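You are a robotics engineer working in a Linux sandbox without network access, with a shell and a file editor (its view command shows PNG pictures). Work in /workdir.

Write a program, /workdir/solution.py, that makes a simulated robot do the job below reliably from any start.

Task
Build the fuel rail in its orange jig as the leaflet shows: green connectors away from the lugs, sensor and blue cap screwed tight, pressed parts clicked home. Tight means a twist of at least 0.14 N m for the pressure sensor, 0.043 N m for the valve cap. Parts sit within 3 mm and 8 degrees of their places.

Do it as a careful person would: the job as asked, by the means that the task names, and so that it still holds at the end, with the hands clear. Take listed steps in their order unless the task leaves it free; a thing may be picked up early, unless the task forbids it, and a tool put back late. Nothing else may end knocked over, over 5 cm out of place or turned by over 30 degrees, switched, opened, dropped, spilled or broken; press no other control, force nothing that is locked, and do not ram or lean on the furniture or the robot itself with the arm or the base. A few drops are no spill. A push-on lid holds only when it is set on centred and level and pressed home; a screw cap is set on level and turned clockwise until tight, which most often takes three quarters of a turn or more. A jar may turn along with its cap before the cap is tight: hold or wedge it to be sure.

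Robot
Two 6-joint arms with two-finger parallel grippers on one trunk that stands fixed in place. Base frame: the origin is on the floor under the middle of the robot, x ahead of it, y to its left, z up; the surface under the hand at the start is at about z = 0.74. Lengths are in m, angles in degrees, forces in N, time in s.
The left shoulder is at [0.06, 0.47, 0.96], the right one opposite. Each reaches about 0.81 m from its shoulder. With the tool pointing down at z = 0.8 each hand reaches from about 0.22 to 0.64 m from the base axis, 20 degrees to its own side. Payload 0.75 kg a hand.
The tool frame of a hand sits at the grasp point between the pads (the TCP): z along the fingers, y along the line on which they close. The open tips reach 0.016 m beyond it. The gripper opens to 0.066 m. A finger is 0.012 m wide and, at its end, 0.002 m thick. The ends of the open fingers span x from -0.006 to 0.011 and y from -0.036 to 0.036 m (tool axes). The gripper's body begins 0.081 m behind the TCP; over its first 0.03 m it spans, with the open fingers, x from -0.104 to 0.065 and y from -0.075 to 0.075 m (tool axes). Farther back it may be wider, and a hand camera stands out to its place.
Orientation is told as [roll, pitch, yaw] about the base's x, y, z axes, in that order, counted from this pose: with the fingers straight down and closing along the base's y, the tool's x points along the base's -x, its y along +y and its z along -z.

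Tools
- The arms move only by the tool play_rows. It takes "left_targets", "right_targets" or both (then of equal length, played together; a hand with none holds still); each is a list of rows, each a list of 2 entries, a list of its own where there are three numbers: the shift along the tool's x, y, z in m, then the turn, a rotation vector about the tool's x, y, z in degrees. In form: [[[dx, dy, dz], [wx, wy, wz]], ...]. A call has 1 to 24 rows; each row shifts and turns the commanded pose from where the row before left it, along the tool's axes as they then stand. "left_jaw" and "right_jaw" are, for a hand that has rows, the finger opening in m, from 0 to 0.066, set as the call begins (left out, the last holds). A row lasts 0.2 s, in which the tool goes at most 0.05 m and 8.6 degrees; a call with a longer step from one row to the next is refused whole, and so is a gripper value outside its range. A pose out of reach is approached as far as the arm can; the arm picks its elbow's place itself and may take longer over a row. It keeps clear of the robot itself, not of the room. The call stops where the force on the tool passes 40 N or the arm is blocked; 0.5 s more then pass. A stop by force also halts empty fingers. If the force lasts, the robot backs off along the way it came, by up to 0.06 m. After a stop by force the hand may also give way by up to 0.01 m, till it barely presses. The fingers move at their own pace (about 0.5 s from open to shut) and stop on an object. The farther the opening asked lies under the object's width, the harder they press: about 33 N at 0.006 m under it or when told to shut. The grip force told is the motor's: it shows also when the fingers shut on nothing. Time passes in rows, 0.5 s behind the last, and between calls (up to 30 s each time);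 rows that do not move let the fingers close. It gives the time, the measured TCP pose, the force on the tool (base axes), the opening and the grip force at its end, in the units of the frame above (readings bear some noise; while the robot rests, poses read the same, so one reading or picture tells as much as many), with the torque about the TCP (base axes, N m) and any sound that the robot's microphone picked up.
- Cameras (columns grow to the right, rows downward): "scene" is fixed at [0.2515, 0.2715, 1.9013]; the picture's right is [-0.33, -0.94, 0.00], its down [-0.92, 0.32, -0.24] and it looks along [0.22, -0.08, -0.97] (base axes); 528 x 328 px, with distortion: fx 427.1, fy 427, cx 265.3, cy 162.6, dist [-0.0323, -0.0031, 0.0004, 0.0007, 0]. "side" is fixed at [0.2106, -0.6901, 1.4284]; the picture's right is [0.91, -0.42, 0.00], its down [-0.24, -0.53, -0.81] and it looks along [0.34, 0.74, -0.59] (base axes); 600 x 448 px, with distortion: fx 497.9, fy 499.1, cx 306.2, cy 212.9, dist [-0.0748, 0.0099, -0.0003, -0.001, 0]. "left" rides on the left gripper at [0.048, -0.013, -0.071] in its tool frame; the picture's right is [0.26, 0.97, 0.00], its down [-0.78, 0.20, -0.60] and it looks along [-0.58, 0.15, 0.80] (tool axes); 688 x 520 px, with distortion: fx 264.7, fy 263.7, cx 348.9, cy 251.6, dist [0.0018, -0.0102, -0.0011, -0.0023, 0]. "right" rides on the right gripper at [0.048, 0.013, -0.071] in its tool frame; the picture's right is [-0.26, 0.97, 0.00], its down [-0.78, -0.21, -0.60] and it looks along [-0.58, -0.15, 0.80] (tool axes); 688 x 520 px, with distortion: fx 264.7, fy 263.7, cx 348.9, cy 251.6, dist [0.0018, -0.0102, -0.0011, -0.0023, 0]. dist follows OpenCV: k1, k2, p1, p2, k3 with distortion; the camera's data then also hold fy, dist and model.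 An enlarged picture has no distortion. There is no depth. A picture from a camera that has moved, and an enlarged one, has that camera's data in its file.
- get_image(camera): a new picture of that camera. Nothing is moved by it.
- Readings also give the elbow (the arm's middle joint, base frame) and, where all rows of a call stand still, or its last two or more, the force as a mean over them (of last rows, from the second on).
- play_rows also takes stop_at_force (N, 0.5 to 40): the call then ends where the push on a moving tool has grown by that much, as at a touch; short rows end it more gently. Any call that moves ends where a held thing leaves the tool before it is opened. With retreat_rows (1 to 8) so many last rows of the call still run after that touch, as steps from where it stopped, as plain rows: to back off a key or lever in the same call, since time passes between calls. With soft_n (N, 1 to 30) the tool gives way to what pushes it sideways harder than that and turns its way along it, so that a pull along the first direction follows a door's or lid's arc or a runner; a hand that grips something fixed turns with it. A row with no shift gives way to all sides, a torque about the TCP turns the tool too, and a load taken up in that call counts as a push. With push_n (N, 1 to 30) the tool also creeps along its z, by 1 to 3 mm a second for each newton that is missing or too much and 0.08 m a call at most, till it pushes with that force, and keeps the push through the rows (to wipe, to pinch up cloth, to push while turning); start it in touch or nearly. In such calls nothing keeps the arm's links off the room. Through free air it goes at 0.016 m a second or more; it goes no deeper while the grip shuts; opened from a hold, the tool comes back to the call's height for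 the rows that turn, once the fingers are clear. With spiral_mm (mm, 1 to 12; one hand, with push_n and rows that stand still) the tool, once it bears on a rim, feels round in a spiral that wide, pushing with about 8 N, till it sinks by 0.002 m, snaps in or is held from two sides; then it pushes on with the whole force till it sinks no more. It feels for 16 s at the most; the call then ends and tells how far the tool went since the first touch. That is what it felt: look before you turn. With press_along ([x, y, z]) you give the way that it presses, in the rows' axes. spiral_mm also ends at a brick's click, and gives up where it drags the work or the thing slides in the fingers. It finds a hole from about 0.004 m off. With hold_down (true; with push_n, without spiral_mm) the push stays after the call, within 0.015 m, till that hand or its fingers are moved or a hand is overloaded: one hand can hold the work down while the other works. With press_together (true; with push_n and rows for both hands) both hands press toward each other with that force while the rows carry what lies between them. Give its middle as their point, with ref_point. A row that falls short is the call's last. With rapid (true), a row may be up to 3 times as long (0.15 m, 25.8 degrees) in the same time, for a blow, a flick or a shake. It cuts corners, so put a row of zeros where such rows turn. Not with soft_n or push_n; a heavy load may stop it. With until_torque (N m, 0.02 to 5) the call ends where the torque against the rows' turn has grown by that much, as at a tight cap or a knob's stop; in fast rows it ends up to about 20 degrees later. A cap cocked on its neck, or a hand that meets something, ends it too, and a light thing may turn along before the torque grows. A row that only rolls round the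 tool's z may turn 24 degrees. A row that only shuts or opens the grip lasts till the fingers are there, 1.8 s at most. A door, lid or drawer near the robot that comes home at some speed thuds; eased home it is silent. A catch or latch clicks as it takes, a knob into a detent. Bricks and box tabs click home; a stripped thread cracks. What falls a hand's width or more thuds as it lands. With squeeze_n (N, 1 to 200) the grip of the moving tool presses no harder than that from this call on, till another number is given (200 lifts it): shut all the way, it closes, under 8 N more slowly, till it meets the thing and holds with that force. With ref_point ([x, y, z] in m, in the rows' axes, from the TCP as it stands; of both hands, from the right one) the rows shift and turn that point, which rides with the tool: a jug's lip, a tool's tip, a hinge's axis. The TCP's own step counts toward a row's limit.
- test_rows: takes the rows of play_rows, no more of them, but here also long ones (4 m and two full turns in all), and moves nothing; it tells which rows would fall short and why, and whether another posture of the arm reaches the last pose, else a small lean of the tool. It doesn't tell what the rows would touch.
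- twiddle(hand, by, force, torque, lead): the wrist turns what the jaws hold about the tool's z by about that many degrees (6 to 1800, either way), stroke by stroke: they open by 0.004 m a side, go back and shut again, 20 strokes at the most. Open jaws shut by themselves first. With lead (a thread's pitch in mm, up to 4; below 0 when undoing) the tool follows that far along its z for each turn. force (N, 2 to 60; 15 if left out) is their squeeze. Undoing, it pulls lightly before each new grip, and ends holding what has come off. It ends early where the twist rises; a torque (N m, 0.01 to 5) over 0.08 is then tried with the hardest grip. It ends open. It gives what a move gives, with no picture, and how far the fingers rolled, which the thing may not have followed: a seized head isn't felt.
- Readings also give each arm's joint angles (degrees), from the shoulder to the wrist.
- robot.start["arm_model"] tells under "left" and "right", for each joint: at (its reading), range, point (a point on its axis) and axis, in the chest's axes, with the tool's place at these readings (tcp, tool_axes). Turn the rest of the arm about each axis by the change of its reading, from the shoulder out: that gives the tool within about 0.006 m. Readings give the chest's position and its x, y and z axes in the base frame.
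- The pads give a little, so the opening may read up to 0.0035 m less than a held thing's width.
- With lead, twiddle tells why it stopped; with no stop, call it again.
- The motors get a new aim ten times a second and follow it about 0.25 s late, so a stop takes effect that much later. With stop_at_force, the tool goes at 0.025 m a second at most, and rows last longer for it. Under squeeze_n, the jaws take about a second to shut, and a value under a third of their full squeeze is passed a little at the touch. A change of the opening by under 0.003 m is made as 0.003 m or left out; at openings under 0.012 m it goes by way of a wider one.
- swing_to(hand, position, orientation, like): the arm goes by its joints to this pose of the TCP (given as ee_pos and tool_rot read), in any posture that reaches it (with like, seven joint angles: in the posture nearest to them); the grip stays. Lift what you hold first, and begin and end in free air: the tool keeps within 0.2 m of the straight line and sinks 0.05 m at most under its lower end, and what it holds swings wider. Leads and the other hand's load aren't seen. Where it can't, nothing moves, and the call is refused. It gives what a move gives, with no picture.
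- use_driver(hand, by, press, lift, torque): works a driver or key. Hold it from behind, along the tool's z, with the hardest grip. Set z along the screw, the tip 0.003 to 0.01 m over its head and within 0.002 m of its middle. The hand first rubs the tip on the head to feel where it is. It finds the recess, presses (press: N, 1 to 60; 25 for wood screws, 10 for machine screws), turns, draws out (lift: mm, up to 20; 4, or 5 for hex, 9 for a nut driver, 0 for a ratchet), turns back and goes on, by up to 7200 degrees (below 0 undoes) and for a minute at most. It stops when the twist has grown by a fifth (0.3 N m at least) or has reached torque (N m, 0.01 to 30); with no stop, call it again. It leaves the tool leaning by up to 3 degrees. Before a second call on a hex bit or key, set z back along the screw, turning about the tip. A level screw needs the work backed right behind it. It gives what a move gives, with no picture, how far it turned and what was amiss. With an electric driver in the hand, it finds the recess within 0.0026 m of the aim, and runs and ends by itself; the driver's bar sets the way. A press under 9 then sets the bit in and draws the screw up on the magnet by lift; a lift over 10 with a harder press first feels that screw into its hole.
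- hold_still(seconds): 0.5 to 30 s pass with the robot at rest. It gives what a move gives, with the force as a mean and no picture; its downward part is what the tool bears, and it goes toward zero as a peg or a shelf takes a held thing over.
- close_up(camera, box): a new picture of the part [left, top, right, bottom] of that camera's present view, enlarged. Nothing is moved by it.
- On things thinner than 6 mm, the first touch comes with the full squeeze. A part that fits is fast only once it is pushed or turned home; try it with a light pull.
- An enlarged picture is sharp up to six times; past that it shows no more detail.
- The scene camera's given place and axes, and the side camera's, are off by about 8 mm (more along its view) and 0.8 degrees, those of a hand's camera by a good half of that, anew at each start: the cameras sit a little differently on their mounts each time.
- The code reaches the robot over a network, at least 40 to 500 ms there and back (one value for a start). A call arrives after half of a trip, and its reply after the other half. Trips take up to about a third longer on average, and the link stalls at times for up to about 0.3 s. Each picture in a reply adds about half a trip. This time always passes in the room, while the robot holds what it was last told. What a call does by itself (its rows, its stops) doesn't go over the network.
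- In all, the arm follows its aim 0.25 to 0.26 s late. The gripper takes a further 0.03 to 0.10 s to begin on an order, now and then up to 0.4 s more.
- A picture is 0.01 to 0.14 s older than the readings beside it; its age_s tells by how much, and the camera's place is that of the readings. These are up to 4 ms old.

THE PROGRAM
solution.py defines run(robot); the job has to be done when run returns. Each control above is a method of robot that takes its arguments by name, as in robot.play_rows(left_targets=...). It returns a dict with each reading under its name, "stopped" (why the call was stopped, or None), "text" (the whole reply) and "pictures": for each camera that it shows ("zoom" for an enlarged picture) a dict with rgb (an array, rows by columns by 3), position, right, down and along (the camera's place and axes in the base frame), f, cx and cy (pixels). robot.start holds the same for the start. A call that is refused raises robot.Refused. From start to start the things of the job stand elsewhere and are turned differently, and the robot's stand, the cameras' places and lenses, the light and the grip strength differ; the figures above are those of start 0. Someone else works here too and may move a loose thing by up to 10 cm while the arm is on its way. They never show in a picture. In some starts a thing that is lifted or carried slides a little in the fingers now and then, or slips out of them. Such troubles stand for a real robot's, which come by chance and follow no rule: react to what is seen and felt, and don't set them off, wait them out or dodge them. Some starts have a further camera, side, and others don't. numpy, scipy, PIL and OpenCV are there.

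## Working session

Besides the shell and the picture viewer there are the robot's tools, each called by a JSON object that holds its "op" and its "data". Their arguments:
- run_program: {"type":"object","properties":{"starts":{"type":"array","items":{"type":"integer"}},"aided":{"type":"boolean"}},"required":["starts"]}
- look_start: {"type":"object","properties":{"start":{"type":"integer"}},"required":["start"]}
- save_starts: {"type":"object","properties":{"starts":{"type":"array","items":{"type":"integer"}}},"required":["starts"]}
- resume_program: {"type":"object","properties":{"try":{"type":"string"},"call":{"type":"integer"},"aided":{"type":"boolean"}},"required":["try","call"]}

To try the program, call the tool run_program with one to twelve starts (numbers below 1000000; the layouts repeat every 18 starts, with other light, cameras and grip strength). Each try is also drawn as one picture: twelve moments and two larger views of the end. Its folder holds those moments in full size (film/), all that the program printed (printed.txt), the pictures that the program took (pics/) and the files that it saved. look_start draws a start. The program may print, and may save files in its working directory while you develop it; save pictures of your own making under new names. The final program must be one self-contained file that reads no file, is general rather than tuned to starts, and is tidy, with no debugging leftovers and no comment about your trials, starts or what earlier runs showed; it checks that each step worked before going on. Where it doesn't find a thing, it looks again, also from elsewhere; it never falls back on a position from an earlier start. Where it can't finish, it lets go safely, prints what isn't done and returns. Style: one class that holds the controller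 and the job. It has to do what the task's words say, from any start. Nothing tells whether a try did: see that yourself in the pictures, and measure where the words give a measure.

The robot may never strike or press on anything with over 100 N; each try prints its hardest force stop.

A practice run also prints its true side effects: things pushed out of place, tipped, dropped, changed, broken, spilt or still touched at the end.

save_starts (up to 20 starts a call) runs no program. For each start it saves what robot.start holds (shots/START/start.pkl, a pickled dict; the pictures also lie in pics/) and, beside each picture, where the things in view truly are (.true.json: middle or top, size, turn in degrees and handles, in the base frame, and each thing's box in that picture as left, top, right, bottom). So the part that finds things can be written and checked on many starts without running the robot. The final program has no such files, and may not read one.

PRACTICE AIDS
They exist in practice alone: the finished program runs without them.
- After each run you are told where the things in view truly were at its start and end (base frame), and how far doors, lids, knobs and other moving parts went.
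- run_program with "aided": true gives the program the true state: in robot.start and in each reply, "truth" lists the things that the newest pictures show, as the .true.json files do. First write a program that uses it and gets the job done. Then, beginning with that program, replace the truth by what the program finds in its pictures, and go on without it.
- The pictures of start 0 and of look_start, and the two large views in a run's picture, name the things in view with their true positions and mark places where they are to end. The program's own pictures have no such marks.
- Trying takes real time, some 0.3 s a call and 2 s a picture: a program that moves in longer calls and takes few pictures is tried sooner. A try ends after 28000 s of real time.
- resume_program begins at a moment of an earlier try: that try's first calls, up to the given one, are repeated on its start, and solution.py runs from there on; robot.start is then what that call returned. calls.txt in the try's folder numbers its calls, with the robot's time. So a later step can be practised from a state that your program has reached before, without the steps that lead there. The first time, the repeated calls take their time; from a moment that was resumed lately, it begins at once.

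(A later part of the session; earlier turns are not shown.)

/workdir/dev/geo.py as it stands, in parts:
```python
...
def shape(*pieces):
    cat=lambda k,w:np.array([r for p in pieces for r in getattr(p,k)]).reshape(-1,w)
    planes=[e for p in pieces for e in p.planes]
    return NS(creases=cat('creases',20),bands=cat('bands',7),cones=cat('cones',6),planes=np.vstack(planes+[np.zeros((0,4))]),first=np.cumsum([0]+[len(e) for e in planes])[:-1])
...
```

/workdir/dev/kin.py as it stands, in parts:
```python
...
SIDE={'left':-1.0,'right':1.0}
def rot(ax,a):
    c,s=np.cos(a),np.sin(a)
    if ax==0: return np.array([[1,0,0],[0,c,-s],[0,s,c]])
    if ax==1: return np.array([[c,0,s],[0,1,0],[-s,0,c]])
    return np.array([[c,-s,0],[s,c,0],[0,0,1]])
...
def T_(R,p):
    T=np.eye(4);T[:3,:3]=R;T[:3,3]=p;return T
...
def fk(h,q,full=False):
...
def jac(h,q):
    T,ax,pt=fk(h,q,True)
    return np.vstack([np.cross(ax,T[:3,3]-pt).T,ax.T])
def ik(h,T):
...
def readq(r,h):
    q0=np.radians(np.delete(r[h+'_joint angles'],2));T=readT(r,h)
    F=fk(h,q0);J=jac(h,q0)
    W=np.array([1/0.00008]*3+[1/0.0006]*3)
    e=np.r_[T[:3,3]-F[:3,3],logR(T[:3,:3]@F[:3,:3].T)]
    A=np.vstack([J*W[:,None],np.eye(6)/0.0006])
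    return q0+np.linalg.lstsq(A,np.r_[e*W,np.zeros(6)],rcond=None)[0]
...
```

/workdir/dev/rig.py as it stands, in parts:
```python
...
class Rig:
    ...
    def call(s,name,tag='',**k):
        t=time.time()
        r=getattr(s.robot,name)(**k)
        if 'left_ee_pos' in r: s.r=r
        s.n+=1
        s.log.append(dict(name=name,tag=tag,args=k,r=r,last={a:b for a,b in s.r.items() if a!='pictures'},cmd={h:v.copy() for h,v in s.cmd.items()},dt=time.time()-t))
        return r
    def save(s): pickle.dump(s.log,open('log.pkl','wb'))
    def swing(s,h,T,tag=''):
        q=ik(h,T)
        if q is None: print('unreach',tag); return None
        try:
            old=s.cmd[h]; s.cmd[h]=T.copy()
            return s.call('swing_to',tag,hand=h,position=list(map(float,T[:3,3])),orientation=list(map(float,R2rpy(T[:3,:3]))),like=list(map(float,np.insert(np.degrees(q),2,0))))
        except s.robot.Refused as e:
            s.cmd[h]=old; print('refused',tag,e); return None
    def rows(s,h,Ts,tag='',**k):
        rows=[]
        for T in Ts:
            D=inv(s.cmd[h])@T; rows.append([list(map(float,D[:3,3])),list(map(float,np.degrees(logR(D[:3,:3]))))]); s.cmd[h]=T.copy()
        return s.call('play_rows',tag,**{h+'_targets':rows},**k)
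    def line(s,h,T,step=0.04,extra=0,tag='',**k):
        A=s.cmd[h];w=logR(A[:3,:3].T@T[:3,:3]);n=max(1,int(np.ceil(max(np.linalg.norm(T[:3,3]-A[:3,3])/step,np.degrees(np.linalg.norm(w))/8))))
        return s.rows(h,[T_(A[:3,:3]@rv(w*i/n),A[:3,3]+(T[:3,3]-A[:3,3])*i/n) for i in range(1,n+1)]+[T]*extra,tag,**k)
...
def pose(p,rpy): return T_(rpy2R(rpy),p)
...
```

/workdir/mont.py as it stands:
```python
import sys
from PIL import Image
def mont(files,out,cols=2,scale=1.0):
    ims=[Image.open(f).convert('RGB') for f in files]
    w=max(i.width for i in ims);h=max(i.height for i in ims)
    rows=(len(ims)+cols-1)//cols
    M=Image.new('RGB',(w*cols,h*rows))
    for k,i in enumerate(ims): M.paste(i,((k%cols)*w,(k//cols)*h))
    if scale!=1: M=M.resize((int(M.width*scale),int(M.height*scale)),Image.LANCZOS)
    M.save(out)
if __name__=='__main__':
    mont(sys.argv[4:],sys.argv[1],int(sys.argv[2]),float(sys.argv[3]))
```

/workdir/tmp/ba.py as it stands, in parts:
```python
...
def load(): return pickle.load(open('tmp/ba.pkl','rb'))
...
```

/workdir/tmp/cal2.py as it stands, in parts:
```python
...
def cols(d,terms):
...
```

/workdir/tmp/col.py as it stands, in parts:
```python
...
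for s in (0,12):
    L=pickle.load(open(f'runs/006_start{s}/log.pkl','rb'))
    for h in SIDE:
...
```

View /workdir/tmp/a.png

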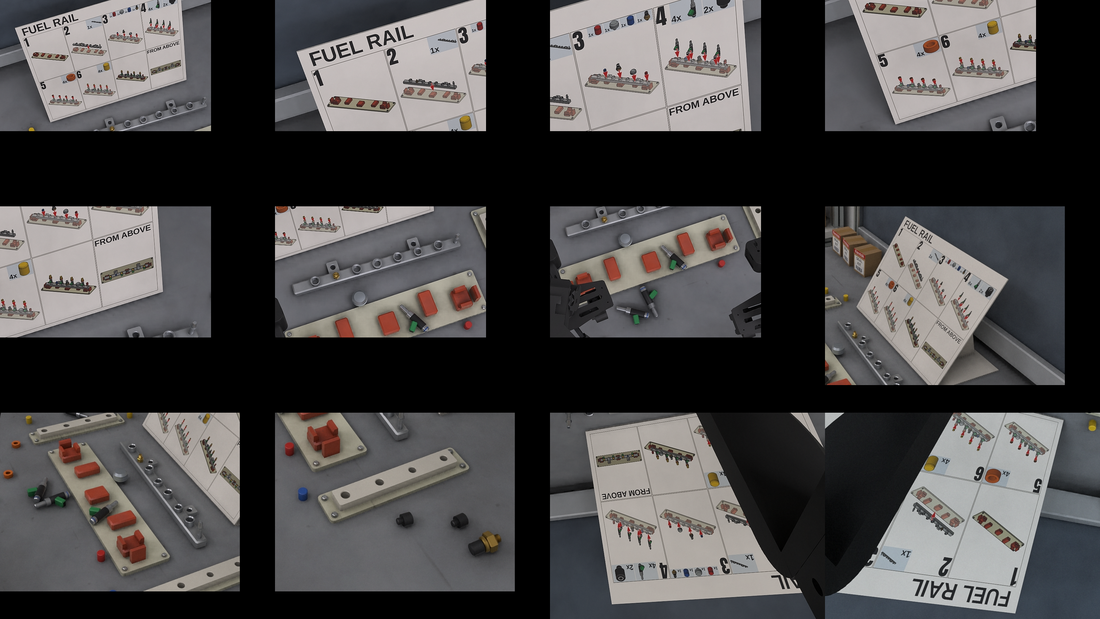

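```bash
cd /workdir && ls runs/003_start0/pics | grep png | tr '\n' ' '; python3 mont.py tmp/a.png 3 0.7 tmp/z0[0-8].png
```

```text
000_left.png 000_right.png 000_scene.png 000_side.png 007_left.png 008_zoom.png 011_left.png 015_left.png 018_left.png 
```

View /workdir/tmp/a.png

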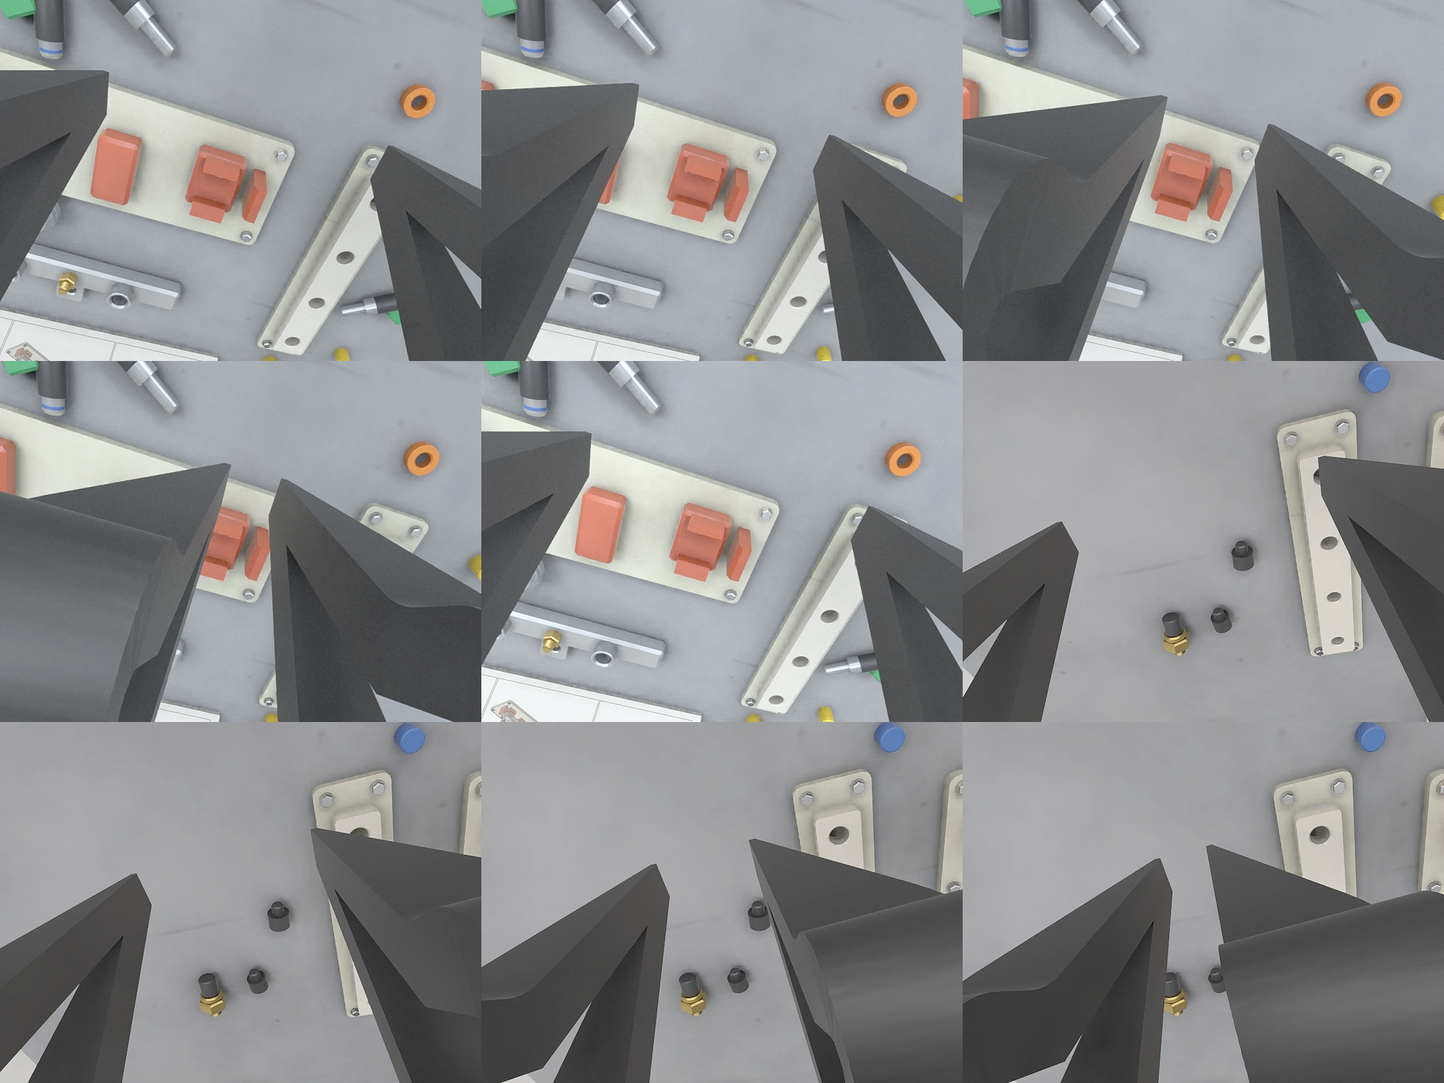

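```bash
cd /workdir && cat > solution.py <<'EOF'
import sys; sys.path.insert(0,'/workdir/dev')
from rig import *
def run(robot):
    g=Rig(robot); h='right'
    try:
        for P in ([0.36,-0.50],[0.50,-0.56]):
            at=lambda z,dx=0,dy=0:pose([P[0]+dx,P[1]+dy,z],[0,0,0])
            g.swing(h,at(0.9)); g.line(h,at(0.80),right_jaw=0.0,tag='down')
            for z in (0.78,0.77,0.76,0.75,0.74,0.73,0.72,0.71,0.72,0.74,0.76,0.78,0.80):
                r=g.line(h,at(z),extra=3,tag='press')
                if r['stopped']: break
            g.line(h,at(0.82),extra=3,tag='up')
            g.swing(h,at(0.82)); g.line(h,at(0.79),extra=3,tag='down')
            g.line(h,at(0.72),step=0.005,stop_at_force=8,tag='saf'); g.call('hold_still','hold',seconds=1)
            g.rows(h,[g.cmd[h]]*3,tag='zero'); g.line(h,g.cmd[h]@T_(np.eye(3),[0,0,-0.05]),extra=3,tag='up50')
            g.swing(h,at(0.82)); g.line(h,at(0.775),extra=3,tag='down')
            g.rows(h,[g.cmd[h]]*15,push_n=15,tag='push'); g.call('hold_still','hold',seconds=1)
            g.rows(h,[g.cmd[h]]*3,tag='zero'); g.line(h,g.cmd[h]@T_(np.eye(3),[0,0,-0.05]),extra=3,tag='up50')
            g.swing(h,at(0.82)); g.line(h,at(0.775),extra=3,tag='down')
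            g.line(h,at(0.66),step=0.006,tag='hard'); g.call('hold_still','hold',seconds=1)
            g.rows(h,[g.cmd[h]]*3,tag='zero'); g.line(h,g.cmd[h]@T_(np.eye(3),[0,0,-0.05]),extra=3,tag='up50')
            g.swing(h,at(0.9))
    finally: g.save()
EOF
python3 -c "
import json
for t in json.load(open('shots/0/pics/000_scene.true.json')): print(t) if isinstance(t,str) else print(t['name'],t['centre'])
" | head -20
```

```text
time_s
things
```

{"op": "run_program", "data": {"starts": [0], "aided": true}}

```text
start 0: the program ran to its end; ended at 98 s after 55 calls; force stops 5, the hardest at 69 N; side effects: none; picture: runs/007_start0/film.png
truly, at the start (base frame, m): fuel rail middle [0.651, 0.078, 0.769], turned -92.0 degrees; cushion ring middle [0.419, 0.633, 0.745], turned -69.0 degrees; nozzle cap middle [0.299, 0.193, 0.749], turned 174.0 degrees; cushion ring middle [0.304, 0.501, 0.745], turned -59.0 degrees; nozzle cap middle [0.716, 0.389, 0.749], turned -104.0 degrees; cushion ring middle [0.407, 0.381, 0.745], turned 162.0 degrees; nozzle cap middle [0.467, 0.475, 0.749], turned -146.0 degrees; cushion ring middle [0.358, 0.268, 0.745], turned 109.0 degrees; nozzle cap middle [0.678, 0.458, 0.749], turned 116.0 degrees; fuel injector middle [0.4, 0.186, 0.748], turned 147.0 degrees; fuel injector middle [0.495, 0.054, 0.756], turned 116.0 degrees; fuel injector middle [0.597, 0.461, 0.748], turned 35.0 degrees; fuel injector middle [0.419, 0.126, 0.748], turned -84.0 degrees; pressure sensor middle [0.621, -0.342, 0.752], turned -95.0 degrees; pulse damper middle [0.577, 0.14, 0.756], turned -104.0 degrees; mounting bush middle [0.612, -0.294, 0.749], turned -178.0 degrees
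truly, at the end (base frame, m): fuel rail middle [0.651, 0.078, 0.769], turned -92.0 degrees; cushion ring middle [0.419, 0.633, 0.745], turned -69.0 degrees; nozzle cap middle [0.299, 0.193, 0.749], turned 174.0 degrees; cushion ring middle [0.304, 0.501, 0.745], turned -59.0 degrees; nozzle cap middle [0.716, 0.389, 0.749], turned -104.0 degrees; cushion ring middle [0.407, 0.381, 0.745], turned 162.0 degrees; nozzle cap middle [0.467, 0.475, 0.749], turned -146.0 degrees; cushion ring middle [0.358, 0.268, 0.745], turned 109.0 degrees; nozzle cap middle [0.678, 0.458, 0.749], turned 116.0 degrees; fuel injector middle [0.4, 0.186, 0.748], turned 147.0 degrees; fuel injector middle [0.495, 0.054, 0.756], turned 116.0 degrees; fuel injector middle [0.597, 0.461, 0.748], turned 35.0 degrees; fuel injector middle [0.419, 0.126, 0.748], turned -84.0 degrees; pressure sensor middle [0.621, -0.342, 0.752], turned -95.0 degrees; pulse damper middle [0.577, 0.14, 0.756], turned -104.0 degrees; mounting bush middle [0.612, -0.294, 0.749], turned -178.0 degrees
```

```bash
cd /workdir && cat > tmp/an2.py <<'EOF'
import sys;sys.path.insert(0,'dev')
from kin import *
import pickle,re
np.set_printoptions(precision=1,suppress=True,linewidth=220)
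L=pickle.load(open('runs/007_start0/log.pkl','rb'));h='right'
for e in L:
    r=e['r'];q=readq(r,h);qc=ik(h,e['cmd'][h]);F=np.array(r.get('right_mean force',r['right_wrist_force']));tau=jac(h,q).T@np.r_[F,r['right_torque']]
    print('%-6s'%e['tag'],'%.1f'%r['clock'],'cmd z %.0f'%(e['cmd'][h][2,3]*1000),(np.array(r['right_ee_pos'])-e['cmd'][h][:3,3]*[1,1,0])*1000,'F',F,'dq',np.degrees(q-qc),'tau',np.round(tau,2).tolist(),(r['stopped'] or '')[:150])
print(L[-4]['r']['text'])
for e in L:
    if e['tag'] in('push','saf'): print(e['r']['text'][:300])
EOF
python3 tmp/an2.py
```

```text
       2.6 cmd z 900 [ -1.4   1.  892.1] F [15.4 -0.4 -1.4] dq [-0.   1.6 -0.1  0.3  0.1 -0.3] tau [0.28, -0.26, -4.96, 0.22, -2.71, 0.05] 
down   4.0 cmd z 800 [ -1.1   1.  803.7] F [4.  0.2 6.1] dq [ 0.2 -0.7  0.1 -0.   0.7  0.3] tau [0.23, -2.2, -2.59, -0.01, -0.53, -0.05] 
press  5.7 cmd z 780 [ -0.2   0.6 782.2] F [4.2 0.4 6.5] dq [ 0.1 -0.4 -0.  -0.   0.5  0. ] tau [0.27, -2.31, -2.55, 0.06, -0.45, -0.02] 
press  7.4 cmd z 770 [  0.1   0.2 771.9] F [4.  0.7 6.7] dq [ 0.  -0.3 -0.1 -0.   0.5 -0. ] tau [0.38, -2.41, -2.49, 0.06, -0.45, -0.04] 
press  9.1 cmd z 760 [ -0.3   0.1 761. ] F [2.3 0.5 6.2] dq [ 0.  -0.2 -0.   0.   0.4 -0.1] tau [0.24, -1.88, -1.49, 0.03, -0.01, -0.02] 
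press  10.8 cmd z 750 [ -0.2  -0.3 756.4] F [-2.8  1.3 28.6] dq [-0.1 -1.2  0.1  0.   1.1 -0.2] tau [0.29, -7.27, -1.93, 0.1, 1.33, 0.02] 
press  12.1 cmd z 740 [ -0.5  -0.6 756.6] F [-7.4  0.   1.3] dq [-0.1 -3.3  0.4 -0.2  2.8 -0.1] tau [-0.1, 0.73, 2.86, -0.2, 1.09, -0.13] stopped in row 2 (right hand): the force on the tool passed its limit at 69 N (the readings are from after the stop); the commanded pose is now the me
up     14.0 cmd z 820 [ -6.8  -0.5 827.7] F [-1.5  1.2 -9.8] dq [-0.2 -1.5  0.  -0.2  2.8 -0.2] tau [0.34, 2.71, 2.22, 0.11, -0.11, -0.04] 
       15.1 cmd z 820 [ -0.4  -0.6 820.4] F [-1.2 -1.1  5.8] dq [-0.1 -0.1 -0.  -0.1  0.2 -0.2] tau [-0.31, -1.41, -0.49, -0.23, 0.4, -0.06] 
down   16.8 cmd z 790 [  1.   -0.2 789.9] F [ 3.9 -1.   6. ] dq [ 0.   0.3 -0.4 -0.1  0.4  0. ] tau [-0.22, -2.1, -2.4, -0.03, -0.4, 0.04] 
saf    19.6 cmd z 720 [  0.7  -0.1 756.2] F [ 0.3 -0.9  4.5] dq [ 0.1 -6.9  0.2 -0.5  7.1  0.4] tau [-0.3, -1.62, -1.0, -0.02, -0.26, 0.04] stopped in row 10 (right hand): the force on the tool changed by as much as was asked; the commanded pose now lies on the row's line, as far along as 
hold   21.5 cmd z 720 [  0.6  -0.2 756.3] F [ 0.2 -0.5  3.7] dq [ 0.1 -6.9  0.2 -0.5  7.1  0.4] tau [-0.18, -1.22, -0.69, 0.02, -0.09, 0.04] 
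zero   23.0 cmd z 720 [  0.6  -0.1 756.4] F [ 0.2 -0.3  3.1] dq [ 0.1 -7.   0.2 -0.5  7.1  0.4] tau [-0.11, -0.94, -0.51, 0.03, -0.01, 0.04] 
up50   24.9 cmd z 770 [ -5.9   0.5 798.1] F [ -2.5   1.3 -10.2] dq [ 0.  -5.1 -0.4 -0.1  7.1 -0.2] tau [0.36, 3.11, 2.6, 0.06, 0.14, -0.05] 
       26.1 cmd z 820 [ -8.9   1.  808.5] F [ -2.6   0.3 -10.9] dq [ 0.   1.8  0.6 -0.  -0.2 -0.2] tau [0.03, 3.28, 2.77, -0.05, 0.13, -0.02] 
down   27.9 cmd z 775 [  1.3   0.  774.1] F [ 4.5 -0.7  5.7] dq [ 0.   0.3 -0.3  0.   0.  -0.3] tau [-0.02, -2.24, -2.63, -0.08, -0.57, -0.04] 
push   30.1 cmd z 775 [  1.2   0.1 756.3] F [ 2.1 -0.5 12.6] dq [ 0.1  3.6 -0.  -0.2 -3.8  0. ] tau [-0.13, -4.34, -2.88, 0.04, -0.52, 0.04] stopped in row 7 (right hand): the force on the tool passed its limit at 45 N (the readings are from after the stop); the commanded pose is now the me
hold   31.9 cmd z 775 [  1.1   0.2 756.4] F [0.4 0.1 5.4] dq [ 0.1  3.5  0.  -0.3 -3.8  0.1] tau [0.04, -1.54, -0.78, 0.05, 0.09, 0.01] 
zero   33.4 cmd z 775 [  1.1   0.2 756.5] F [ 0.3 -0.2  4.5] dq [ 0.1  3.5  0.  -0.3 -3.8  0.1] tau [-0.09, -1.29, -0.64, 0.03, 0.09, 0.04] 
up50   35.3 cmd z 825 [ -5.4   0.2 799. ] F [ -2.9   1.1 -10.1] dq [-0.   4.2  1.2 -0.1 -4.2 -0.3] tau [0.3, 3.1, 2.71, 0.0, 0.19, -0.06] 
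       36.5 cmd z 820 [ -9.    1.2 808.5] F [ -3.8   0.2 -10.5] dq [-0.   1.8  0.6  0.1 -0.1 -0.2] tau [0.05, 3.35, 3.22, -0.12, 0.38, -0.1] 
down   38.4 cmd z 775 [  1.1   0.2 775.3] F [ 4.6 -0.4  6.3] dq [-0.   0.1 -0.4  0.2  0.4 -0.2] tau [-0.01, -2.39, -2.73, 0.05, -0.56, 0.04] 
hard   40.7 cmd z 660 [  1.1  -0.1 756.7] F [-4.3  0.9  0.3] dq [  0.1 -19.6   3.9  -0.4  15.    0. ] tau [0.17, 0.49, 1.68, 0.02, 0.56, -0.03] stopped in row 7 (right hand): the force on the tool passed its limit at 61 N (the readings are from after the stop); the commanded pose is now the me
hold   42.5 cmd z 660 [ -0.1   0.5 756.7] F [-7.3  1.4 -0.1] dq [  0.  -19.5   3.7   0.1  15.7  -0.4] tau [0.32, 1.18, 3.11, -0.06, 1.13, -0.13] 
zero   44.0 cmd z 660 [  0.2   0.4 756.9] F [-6.1  1.3  0.1] dq [  0.  -19.5   3.6   0.1  15.7  -0.4] tau [0.28, 0.92, 2.56, -0.03, 0.94, -0.08] 
up50   45.9 cmd z 710 [ -5.3   0.7 800.2] F [ -3.   -0.6 -10.4] dq [  0.  -17.3   0.6   0.   17.9  -0.1] tau [-0.19, 3.2, 2.77, -0.17, 0.2, -0.06] 
       47.4 cmd z 900 [ -6.1   0.9 887. ] F [ -0.6   0.4 -10.1] dq [-0.   1.8  0.8  0.1 -0.3 -0.1] tau [0.16, 2.72, 2.32, -0.04, -0.26, -0.06] 
       49.2 cmd z 900 [ -4.8   1.8 894.6] F [-15.9   3.8  -1.5] dq [ 0.1  0.1  1.   0.1 -0.1 -0.1] tau [0.21, 1.4, 5.27, 0.1, 2.92, 0.04] 
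down   50.7 cmd z 800 [  0.4   1.  800.2] F [ 4.7 -0.6  4.6] dq [ 0.1  0.3 -0.5  0.1  0.7 -0.1] tau [0.2, -2.49, -2.56, -0.03, -0.61, -0.05] 
press  52.4 cmd z 780 [ -0.5   1.3 778.1] F [ 4.4 -1.3  5.2] dq [ 0.1  0.4 -0.3  0.1  0.3 -0.1] tau [-0.11, -2.79, -2.61, -0.1, -0.54, -0.06] 
press  54.1 cmd z 770 [ -0.4   1.2 768.6] F [ 3.5 -1.1  5.1] dq [ 0.1  0.3 -0.3  0.1  0.3 -0.1] tau [-0.09, -2.59, -2.19, -0.09, -0.33, -0.06] 
press  55.8 cmd z 760 [ -0.6   1.7 758.2] F [ 2.5 -0.3  5.2] dq [ 0.1  0.3 -0.2  0.1  0.3 -0.1] tau [0.11, -2.49, -1.78, 0.03, -0.12, -0.01] 
press  57.4 cmd z 750 [ -0.8   1.2 756. ] F [-6.2  1.1 19.2] dq [ 0.1 -0.7 -0.2  0.1  1.3 -0.1] tau [-0.06, -6.56, -0.88, 0.01, 2.03, 0.0] 
press  59.1 cmd z 740 [ -0.5   1.  755.6] F [-12.7   2.3  34.8] dq [ 0.1 -2.   0.   0.1  2.3 -0.1] tau [-0.17, -11.9, -1.28, -0.03, 3.67, 0.04] 
press  60.3 cmd z 730 [ -0.9   1.2 755.9] F [ 0.2 -0.8  6.2] dq [ 0.1 -3.4  0.2  0.   3.6  0.1] tau [-0.36, -2.78, -1.42, -0.05, 0.01, 0.03] stopped in row 2 (right hand): the force on the tool passed its limit at 53 N (the readings are from after the stop); the commanded pose is now the me
up     62.4 cmd z 820 [ -5.9   2.3 831.5] F [-2.5  0.9 -8.6] dq [ 0.1 -1.1 -0.6  0.   3.5  0.1] tau [0.19, 3.79, 2.7, -0.01, 0.1, -0.02] 
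       63.6 cmd z 820 [ -0.5   1.  819.7] F [ 4.1 -0.4  5.2] dq [ 0.1  0.1 -0.1 -0.1  0.3  0. ] tau [0.2, -2.57, -2.46, 0.12, -0.47, -0.01] 
down   65.3 cmd z 790 [ -0.4   1.1 789. ] F [ 3.5 -0.8  5.1] dq [ 0.2  0.2 -0.2 -0.1  0.3  0.1] tau [-0.04, -2.57, -2.24, 0.08, -0.37, 0.02] 
saf    68.2 cmd z 720 [  0.1   0.6 755.9] F [-0.1  0.4  3.9] dq [ 0.2 -4.8  0.4 -0.3  4.5  0.2] tau [0.17, -2.0, -1.06, 0.09, -0.25, 0.0] stopped in row 10 (right hand): the force on the tool changed by as much as was asked; the commanded pose now lies on the row's line, as far along as 
hold   70.0 cmd z 720 [  0.1   0.7 756. ] F [ 0.5 -0.6  2.5] dq [ 0.2 -4.8  0.4 -0.3  4.5  0.3] tau [-0.23, -1.28, -0.82, -0.04, -0.14, -0.0] 
zero   71.5 cmd z 720 [  0.    0.8 756.1] F [ 0.3 -0.6  2.1] dq [ 0.2 -4.8  0.4 -0.3  4.5  0.3] tau [-0.22, -0.97, -0.56, -0.04, -0.02, -0.01] 
up50   73.4 cmd z 770 [ -6.5   2.2 793.1] F [ 0.6  0.2 -8.7] dq [ 0.2 -2.9 -0.1 -0.2  4.6  0.2] tau [0.18, 3.39, 1.41, -0.02, -0.52, -0.03] 
       74.5 cmd z 820 [-10.4   3.  797.1] F [-3.1  2.1 -8.5] dq [ 0.1  2.7  0.5  0.1  0.  -0.1] tau [0.65, 3.93, 2.89, 0.18, 0.23, -0.02] 
down   76.4 cmd z 775 [  0.    0.6 773.4] F [ 4.4 -0.2  5. ] dq [ 0.   0.4 -0.4  0.1  0.5 -0.2] tau [0.3, -2.65, -2.43, 0.03, -0.44, -0.01] 
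push   80.3 cmd z 775 [  0.1   0.1 755.9] F [-4.3  1.4 17.3] dq [-0.   2.6 -0.3  0.1 -1.9 -0.2] tau [0.29, -6.33, -1.43, -0.03, 1.44, -0.08] 
hold   82.2 cmd z 775 [  0.1   0.1 755.9] F [-6.8  1.5 20.6] dq [-0.   2.6 -0.3  0.1 -1.9 -0.2] tau [0.13, -7.39, -1.23, -0.06, 1.85, -0.07] 
zero   83.7 cmd z 775 [  0.1   0.1 755.9] F [-7.2  1.7 20.8] dq [-0.   2.6 -0.3  0.1 -1.9 -0.2] tau [0.15, -7.4, -1.12, -0.03, 1.92, -0.03] 
up50   85.6 cmd z 825 [ -8.6   2.1 779.4] F [ 4.8 -0.8 -8.7] dq [-0.   5.4  0.9  0.2 -3.4 -0.2] tau [0.09, 2.58, -0.38, 0.01, -1.44, 0.0] 
       86.7 cmd z 820 [-10.6   2.2 796.6] F [-3.5  0.8 -8.9] dq [-0.1  2.7  0.6  0.2 -0.1 -0.2] tau [0.02, 4.14, 3.04, 0.02, 0.27, 0.02] 
down   88.6 cmd z 775 [ -0.4   0.4 773.2] F [ 3.7 -0.8  5.1] dq [-0.   0.4 -0.4  0.2  0.5 -0.2] tau [-0.02, -2.74, -2.38, -0.0, -0.48, 0.01] 
hard   91.1 cmd z 660 [ -0.3   0.  755.8] F [ 2.2 -1.   5.8] dq [ -0.  -13.5   2.9   0.   10.8  -0.1] tau [-0.28, -3.03, -2.16, 0.0, -0.41, 0.04] stopped in row 9 (right hand): the force on the tool passed its limit at 52 N (the readings are from after the stop); the commanded pose is now the me
hold   93.0 cmd z 660 [ -0.4   0.1 756. ] F [ 6.3 -1.5  4.1] dq [ -0.  -13.5   3.    0.   10.8  -0. ] tau [-0.14, -2.68, -3.03, 0.06, -0.81, 0.04] 
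zero   94.5 cmd z 660 [ -0.5   0.1 756. ] F [ 5.6 -1.4  3.4] dq [  0.  -13.5   3.   -0.   10.7  -0. ] tau [-0.1, -2.2, -2.57, 0.01, -0.65, -0.0] 
up50   96.4 cmd z 710 [ -6.1   1.4 791.7] F [-2.8  1.1 -8.5] dq [ -0.  -10.6   0.4   0.1  12.1  -0.1] tau [0.28, 3.93, 2.76, 0.01, 0.21, -0.03] 
       97.8 cmd z 900 [ -6.1   1.5 877. ] F [-1.8  1.3 -9.1] dq [-0.   2.5  0.8  0.1 -0.4 -0.1] tau [0.43, 3.88, 2.71, 0.12, -0.01, -0.03] 
clock: 93.0
left_ee_pos: [0.3852, 0.3098, 1.0499]
left_tool_rot: [0.4, 0.5, -0.1]
left_wrist_force: [0.5, 0.2, 0.8]
left_mean force: [0.03, 0.18, 0.08]
left_torque: [0.01, 0.01, -0.01]
left_grip_width: 0.0659
left_finger_force: 0.1
left_joint angles: [26.3, 1.1, 0.0, 90.7, -0.1, 88.9, 26.1]
left_elbow: [0.1181, 0.4409, 1.2589]
right_ee_pos: [0.4996, -0.5599, 0.756]
right_tool_rot: [0.1, 0.2, 0.0]
right_wrist_force: [5.1, -0.9, 3.6]
right_mean force: [6.28, -1.51, 4.11]
right_torque: [0.18, 0.45, -0.04]
right_grip_width: 0.0
right_finger_force: 0.5
right_joint angles: [-11.6, 37.7, 0.0, 95.4, 0.0, 47.1, -11.6]
right_elbow: [0.2862, -0.516, 1.161]
chest position: [-0.0001, 0.0, 0.96]
chest axes: [[1.0, 0.0, 0.0002], [0.0, 1.0, -0.0001], [-0.0002, 0.0001, 1.0]]
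stops so far: 5, the hardest at 69 N
clock: 19.6
left_ee_pos: [0.3853, 0.3097, 1.0497]
left_tool_rot: [0.4, 0.6, -0.1]
left_wrist_force: [0.4, -0.3, 0.0]
left_torque: [-0.05, 0.04, -0.02]
left_grip_width: 0.0659
left_finger_force: 0.1
left_joint angles: [26.3, 1.1, 0.0, 90.7, -0.1, 88.9, 26.1]
left_elbow: [0.1191, 0.4411, 1.259]
right_
clock: 30.1
left_ee_pos: [0.3852, 0.3097, 1.0498]
left_tool_rot: [0.4, 0.6, -0.1]
left_wrist_force: [0.3, 0.1, -1.2]
left_mean force: [0.28, -0.26, 0.21]
left_torque: [-0.01, 0.01, -0.02]
left_grip_width: 0.0659
left_finger_force: 0.1
left_joint angles: [26.3, 1.1, 0.0, 90.7, -0.1, 88.9, 26.1]
left_
clock: 68.2
left_ee_pos: [0.3852, 0.3098, 1.0499]
left_tool_rot: [0.4, 0.5, -0.1]
left_wrist_force: [0.0, 0.1, -0.5]
left_torque: [-0.01, -0.06, -0.02]
left_grip_width: 0.0659
left_finger_force: 0.3
left_joint angles: [26.3, 1.1, 0.0, 90.7, -0.1, 88.9, 26.1]
left_elbow: [0.1181, 0.4409, 1.2589]
righ
clock: 80.3
left_ee_pos: [0.3852, 0.3098, 1.0499]
left_tool_rot: [0.4, 0.5, -0.1]
left_wrist_force: [0.4, -0.1, 0.7]
left_mean force: [0.08, 0.17, -0.27]
left_torque: [0.01, 0.0, -0.04]
left_grip_width: 0.0659
left_finger_force: 0.1
left_joint angles: [26.3, 1.1, 0.0, 90.7, -0.1, 88.9, 26.1]
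left_el
```

```bash
cd /workdir && python3 - <<'EOF'
import pickle
L=pickle.load(open('runs/007_start0/log.pkl','rb'))
for s in set(e['r']['stopped'] for e in L if e['r']['stopped']): print(s)
print([ [l for l in e['r']['text'].split('\n') if not l.startswith(('left','right','chest','clock'))] for e in L if e['tag']=='push'])
EOF
python3 -c "import matplotlib; print(matplotlib.__version__)"; cat tmp/an1.py
```

```text
stopped in row 7 (right hand): the force on the tool passed its limit at 61 N (the readings are from after the stop); the commanded pose is now the measured one
stopped in row 7 (right hand): the force on the tool passed its limit at 45 N (the readings are from after the stop); the commanded pose is now the measured one
stopped in row 10 (right hand): the force on the tool changed by as much as was asked; the commanded pose now lies on the row's line, as far along as the tool got
stopped in row 2 (right hand): the force on the tool passed its limit at 53 N (the readings are from after the stop); the commanded pose is now the measured one
stopped in row 2 (right hand): the force on the tool passed its limit at 69 N (the readings are from after the stop); the commanded pose is now the measured one
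stopped in row 9 (right hand): the force on the tool passed its limit at 52 N (the readings are from after the stop); the commanded pose is now the measured one
[['stops so far: 2, the hardest at 69 N', 'stopped in row 7 (right hand): the force on the tool passed its limit at 45 N (the readings are from after the stop); the commanded pose is now the measured one'], ['stops so far: 4, the hardest at 69 N']]
import sys;sys.path.insert(0,'dev')
from kin import *
import pickle
np.set_printoptions(precision=2,suppress=True,linewidth=200)
for s in (0,1,2):
    L=pickle.load(open(f'runs/004_start{s}/log.pkl','rb'))
    print('start',s,np.mean([e['dt'] for e in L]))
    row=[]
    for e in L:
        a=e['args']; h='left' if ('left_targets' in a or a.get('hand')=='left') else 'right'
        if e['name']=='hold_still': h=hl
        hl=h
        qc=ik(h,e['cmd'][h]); q=readq(e['r'],h)
        if e['tag'][0]=='j':
            j=int(e['tag'][1]); J=jac(h,q); tau=J.T@np.r_[e['r'][h+'_wrist_force'],e['r'][h+'_torque']]
            row.append('%5.2f(%5.2f)'%(np.degrees(q-qc)[j],tau[j]))
            if len(row)==9: print(h[0],j,' '.join(row)); row=[]
        else: print(e['tag'],np.degrees(q-qc))Traceback (most recent call last):
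  File "<string>", line 1, in <module>
    import matplotlib; print(matplotlib.__version__)
    ^^^^^^^^^^^^^^^^^
ModuleNotFoundError: No module named 'matplotlib'
```

```bash
cd /workdir && cat > tmp/an3.py <<'EOF'
import sys;sys.path.insert(0,'dev')
from kin import *
import pickle,cv2
np.set_printoptions(precision=2,suppress=True,linewidth=220)
def grav(h,q):
    T,ax,pt=fk(h,q,True); e,w=pt[2],pt[3]; tau=np.zeros(6)
    for k,m,c in((1,0.8,(pt[1]+e)/2*0.6+e*0.4),(2,0.7,(e+w)/2),(5,0.6,w+T[:3,2]*0.08-T[:3,0]*0.015)):
        for j in range(k+1): tau[j]+=ax[j]@np.cross(c-pt[j],[0,0,-9.81*m])
    return tau
D=[]
for k,s in enumerate((0,3,8,12)):
    L=pickle.load(open(f'runs/006_start{s}/log.pkl','rb'));prev={}
    for e in L:
        if e['name']=='swing_to':
            h=e['args']['hand'];r=e['r'];q=readq(r,h);qc=ik(h,e['cmd'][h])
            if h in prev and e['tag']=='cal':
                D.append(np.r_[k*2+(h=='right'),np.degrees(q-qc),jac(h,q).T@np.r_[r[h+'_wrist_force'],r[h+'_torque']],grav(h,q),np.degrees(q-prev[h]),np.degrees(q)])
            prev[h]=q
D=np.array(D);np.save('tmp/an3.npy',D)
im=np.full((900,1500,3),255,np.uint8);cols=[(255,0,0),(255,150,0),(0,150,0),(0,220,100),(0,0,255),(150,0,255),(0,0,0),(130,130,130)]
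def plot(i,j,x,y,t):
    x0,y0=j*250+10,i*300+10;cv2.rectangle(im,(x0,y0),(x0+230,y0+270),(0,0,0))
    for a,b,c in zip(x,y,D[:,0]): cv2.circle(im,(int(x0+230*(a-x.min())/np.ptp(x)),int(y0+270-270*(b-y.min())/np.ptp(y))),2,cols[int(c)],-1)
    cv2.putText(im,'%s x%.1f..%.1f y%.2f..%.2f'%(t,x.min(),x.max(),y.min(),y.max()),(x0,y0+284),0,0.36,(0,0,0))
for j in range(6):
    plot(0,j,D[:,1+j],D[:,7+j],'dq-tau');plot(1,j,D[:,13+j]+1e-6*np.random.rand(len(D)),D[:,1+j],'g-dq');plot(2,j,np.clip(D[:,19+j],-30,30),D[:,1+j],'mv-dq')
cv2.imwrite('tmp/a.png',im)
EOF
python3 tmp/an3.py
```

```text
(no output)
```

View /workdir/tmp/a.png

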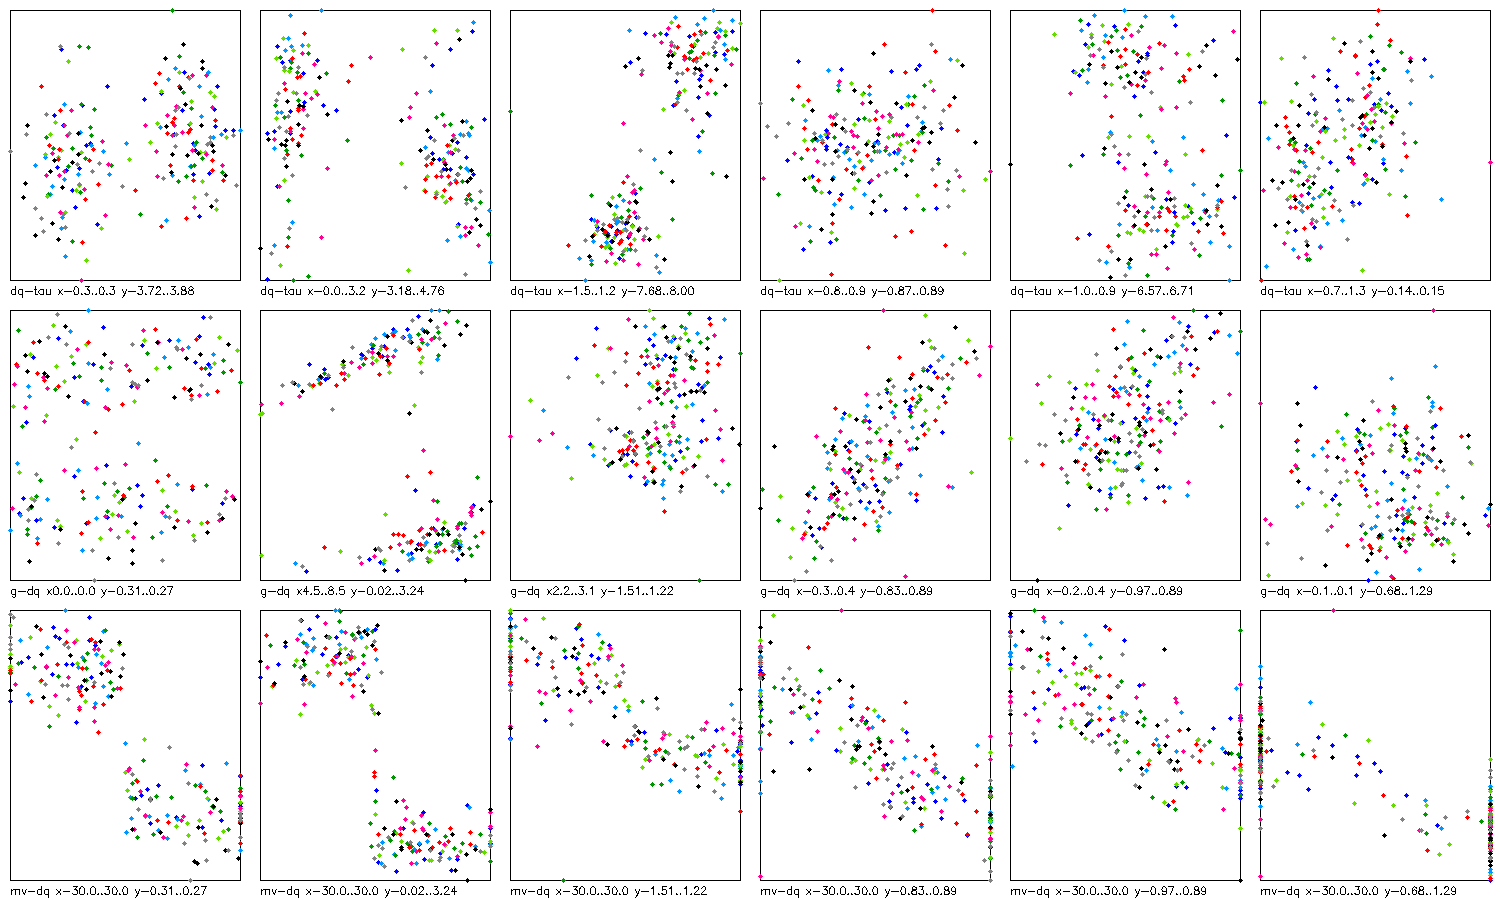

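```bash
cd /workdir && cat > tmp/an4.py <<'EOF'
import sys;sys.path.insert(0,'dev')
from kin import *
import pickle
np.set_printoptions(precision=3,suppress=True,linewidth=220)
D=np.load('tmp/an3.npy')
def basis(h,q):
    T,ax,pt=fk(h,q,True); e,w=pt[2],pt[3]; R2=rot(2,SIDE[h]*q[0])@rot(1,q[1]); R3=R2@rot(1,q[2])
    V=[(R2[:,2],1),(R2[:,0],1),(R3[:,2],2),(T[:3,2],5),(T[:3,0],5)]
    return np.array([[ax[j]@np.cross(v,[0,0,-1]) if j<=k else 0 for v,k in V] for j in range(6)])
B=np.array([basis('right' if d[0]%2 else 'left',np.radians(d[25:31])) for d in D])
for j in range(6):
    ok=(np.abs(D[:,19+j])>4)&(np.abs(D[:,19+j])<100); s=np.sign(D[ok,19+j]); y=D[ok,1+j]; b=B[ok,j]
    A=np.c_[b,s,np.ones(ok.sum())]
    for it in range(3):
        x=np.linalg.solve(A.T@A+1e-3*np.eye(A.shape[1]),A.T@y); g=b@x[:5]; A=np.c_[b,s,np.ones(ok.sum()),s*np.abs(g),np.clip(D[ok,19+j],-60,60)/60]
    x=np.linalg.solve(A.T@A+1e-3*np.eye(A.shape[1]),A.T@y);r=y-A@x
    print(j,x,'sd %.3f'%r.std(),'per arm',np.array([r[D[ok,0]==k].mean() for k in range(8)]),np.array([(r*s)[D[ok,0]==k].mean() for k in range(8)]))
EOF
python3 tmp/an4.py
cat > solution.py <<'EOF'
import sys; sys.path.insert(0,'/workdir/dev')
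from rig import *
def run(robot):
    g=Rig(robot); h='right'; rng=np.random.default_rng(0)
    try:
        for P,rpy in (([0.36,-0.50],[0,0,0]),([0.50,-0.56],[0,0,0]),([0.50,-0.50],[30,-15,0])):
            at=lambda z:pose([P[0],P[1],z],rpy)
            g.swing(h,at(0.85)); g.line(h,at(0.78),right_jaw=0.0,tag='down'); r=g.line(h,at(0.745),step=0.004,stop_at_force=6,tag='down')
            q0=readq(r,h); g.swing(h,at(0.80)); g.line(h,fk(h,q0),step=0.005,extra=2)
            J=jac(h,q0); K=np.array([43,265,227,10.4,37.1,10.4])*np.array([1,1,1,3,1.5,3])
            for i in range(14):
                F=np.r_[rng.uniform(-4,4,2),-rng.uniform(14,26),0,0,0]
                qc=q0+J.T@F/K-np.radians([0,1.0,0.15,0,0,0])
                r=g.line(h,fk(h,qc),step=0.005,extra=20 if i else 5,tag='k0')
                if r['stopped']: print('stop'); break
                g.call('hold_still','k',seconds=4)
            g.line(h,at(0.82)); 
    finally: g.save()
EOF
```

```text
0 [ 0.     0.     0.     0.     0.    -0.143 -0.005  0.    -0.04 ] sd 0.057 per arm [ 0.018  0.006  0.009 -0.001 -0.009 -0.005 -0.018 -0.003] [ 0.002 -0.004  0.014  0.004  0.015  0.01  -0.022 -0.02 ]
1 [ 0.907 -0.446  0.738  0.227 -0.049 -0.868  0.641 -0.334 -0.226] sd 0.147 per arm [ 0.034  0.018 -0.041 -0.067  0.003  0.034 -0.022  0.037] [-0.044 -0.071 -0.022  0.054  0.061  0.09  -0.046 -0.045]
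2 [ 0.     0.    -0.932 -0.117  0.127 -0.243  1.15  -0.145 -0.174] sd 0.306 per arm [ 0.014  0.008  0.027  0.052 -0.011 -0.086  0.005 -0.004] [-0.023 -0.114  0.04  -0.127 -0.062  0.166  0.039  0.059]
3 [ 0.     0.     0.     0.505 -0.049 -0.176 -0.014 -0.22  -0.039] sd 0.202 per arm [-0.032 -0.013 -0.02   0.015  0.048  0.002  0.056 -0.047] [-0.017  0.071 -0.007 -0.04  -0.014  0.071  0.001 -0.056]
4 [ 0.     0.     0.     0.259 -0.103 -0.12   0.064 -0.605 -0.133] sd 0.232 per arm [-0.063  0.035  0.018 -0.041  0.03   0.012  0.044 -0.041] [-0.029 -0.054  0.009 -0.064 -0.02   0.147 -0.023  0.045]
5 [ 0.     0.     0.    -0.    -0.167 -0.256 -0.011  0.089 -0.081] sd 0.208 per arm [-0.031  0.082  0.049 -0.012 -0.064  0.07  -0.058 -0.044] [ 0.028 -0.067 -0.005  0.072 -0.003 -0.102 -0.045  0.101]
```

{"op": "run_program", "data": {"starts": [0], "aided": true}}

```text
start 0: the program crashed; ended at 182 s after 44 calls; force stops 0; side effects: none; picture: runs/008_start0/film.png
truly, at the start (base frame, m): fuel rail middle [0.651, 0.078, 0.769], turned -92.0 degrees; cushion ring middle [0.419, 0.633, 0.745], turned -69.0 degrees; nozzle cap middle [0.299, 0.193, 0.749], turned 174.0 degrees; cushion ring middle [0.304, 0.501, 0.745], turned -59.0 degrees; nozzle cap middle [0.716, 0.389, 0.749], turned -104.0 degrees; cushion ring middle [0.407, 0.381, 0.745], turned 162.0 degrees; nozzle cap middle [0.467, 0.475, 0.749], turned -146.0 degrees; cushion ring middle [0.358, 0.268, 0.745], turned 109.0 degrees; nozzle cap middle [0.678, 0.458, 0.749], turned 116.0 degrees; fuel injector middle [0.4, 0.186, 0.748], turned 147.0 degrees; fuel injector middle [0.495, 0.054, 0.756], turned 116.0 degrees; fuel injector middle [0.597, 0.461, 0.748], turned 35.0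 degrees; fuel injector middle [0.419, 0.126, 0.748], turned -84.0 degrees; pressure sensor middle [0.621, -0.342, 0.752], turned -95.0 degrees; pulse damper middle [0.577, 0.14, 0.756], turned -104.0 degrees; mounting bush middle [0.612, -0.294, 0.749], turned -178.0 degrees
truly, at the end (base frame, m): fuel rail middle [0.651, 0.078, 0.769], turned -92.0 degrees; cushion ring middle [0.419, 0.633, 0.745], turned -69.0 degrees; nozzle cap middle [0.299, 0.193, 0.749], turned 174.0 degrees; cushion ring middle [0.304, 0.501, 0.745], turned -59.0 degrees; nozzle cap middle [0.716, 0.389, 0.749], turned -104.0 degrees; cushion ring middle [0.407, 0.381, 0.745], turned 162.0 degrees; nozzle cap middle [0.467, 0.475, 0.749], turned -146.0 degrees; cushion ring middle [0.358, 0.268, 0.745], turned 109.0 degrees; nozzle cap middle [0.678, 0.458, 0.749], turned 116.0 degrees; fuel injector middle [0.4, 0.186, 0.748], turned 147.0 degrees; fuel injector middle [0.495, 0.054, 0.756], turned 116.0 degrees; fuel injector middle [0.597, 0.461, 0.748], turned 35.0 degrees; fuel injector middle [0.419, 0.126, 0.748], turned -84.0 degrees; pressure sensor middle [0.621, -0.342, 0.752], turned -95.0 degrees; pulse damper middle [0.577, 0.14, 0.756], turned -104.0 degrees; mounting bush middle [0.612, -0.294, 0.749], turned -178.0 degrees
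Traceback (most recent call last):
  File "solution.py", line 14, in run
    r=g.line(h,fk(h,qc),step=0.005,extra=20 if i else 5,tag='k0')
  File "/workdir/dev/rig.py", line 29, in line
    return s.rows(h,[T_(A[:3,:3]@rv(w*i/n),A[:3,3]+(T[:3,3]-A[:3,3])*i/n) for i in range(1,n+1)]+[T]*extra,tag,**k)
           ~~~~~~^^^^^^^^^^^^^^^^^^^^^^^^^^^^^^^^^^^^^^^^^^^^^^^^^^^^^^^^^^^^^^^^^^^^^^^^^^^^^^^^^^^^^^^^^^^^^^^^^^
  File "/workdir/dev/rig.py", line 26, in rows
    return s.call('play_rows',tag,**{h+'_targets':rows},**k)
           ~~~~~~^^^^^^^^^^^^^^^^^^^^^^^^^^^^^^^^^^^^^^^^^^^
  File "/workdir/dev/rig.py", line 8, in call
    r=getattr(s.robot,name)(**k)
Refused: the rows must be a list of 1 to 24 entries
```

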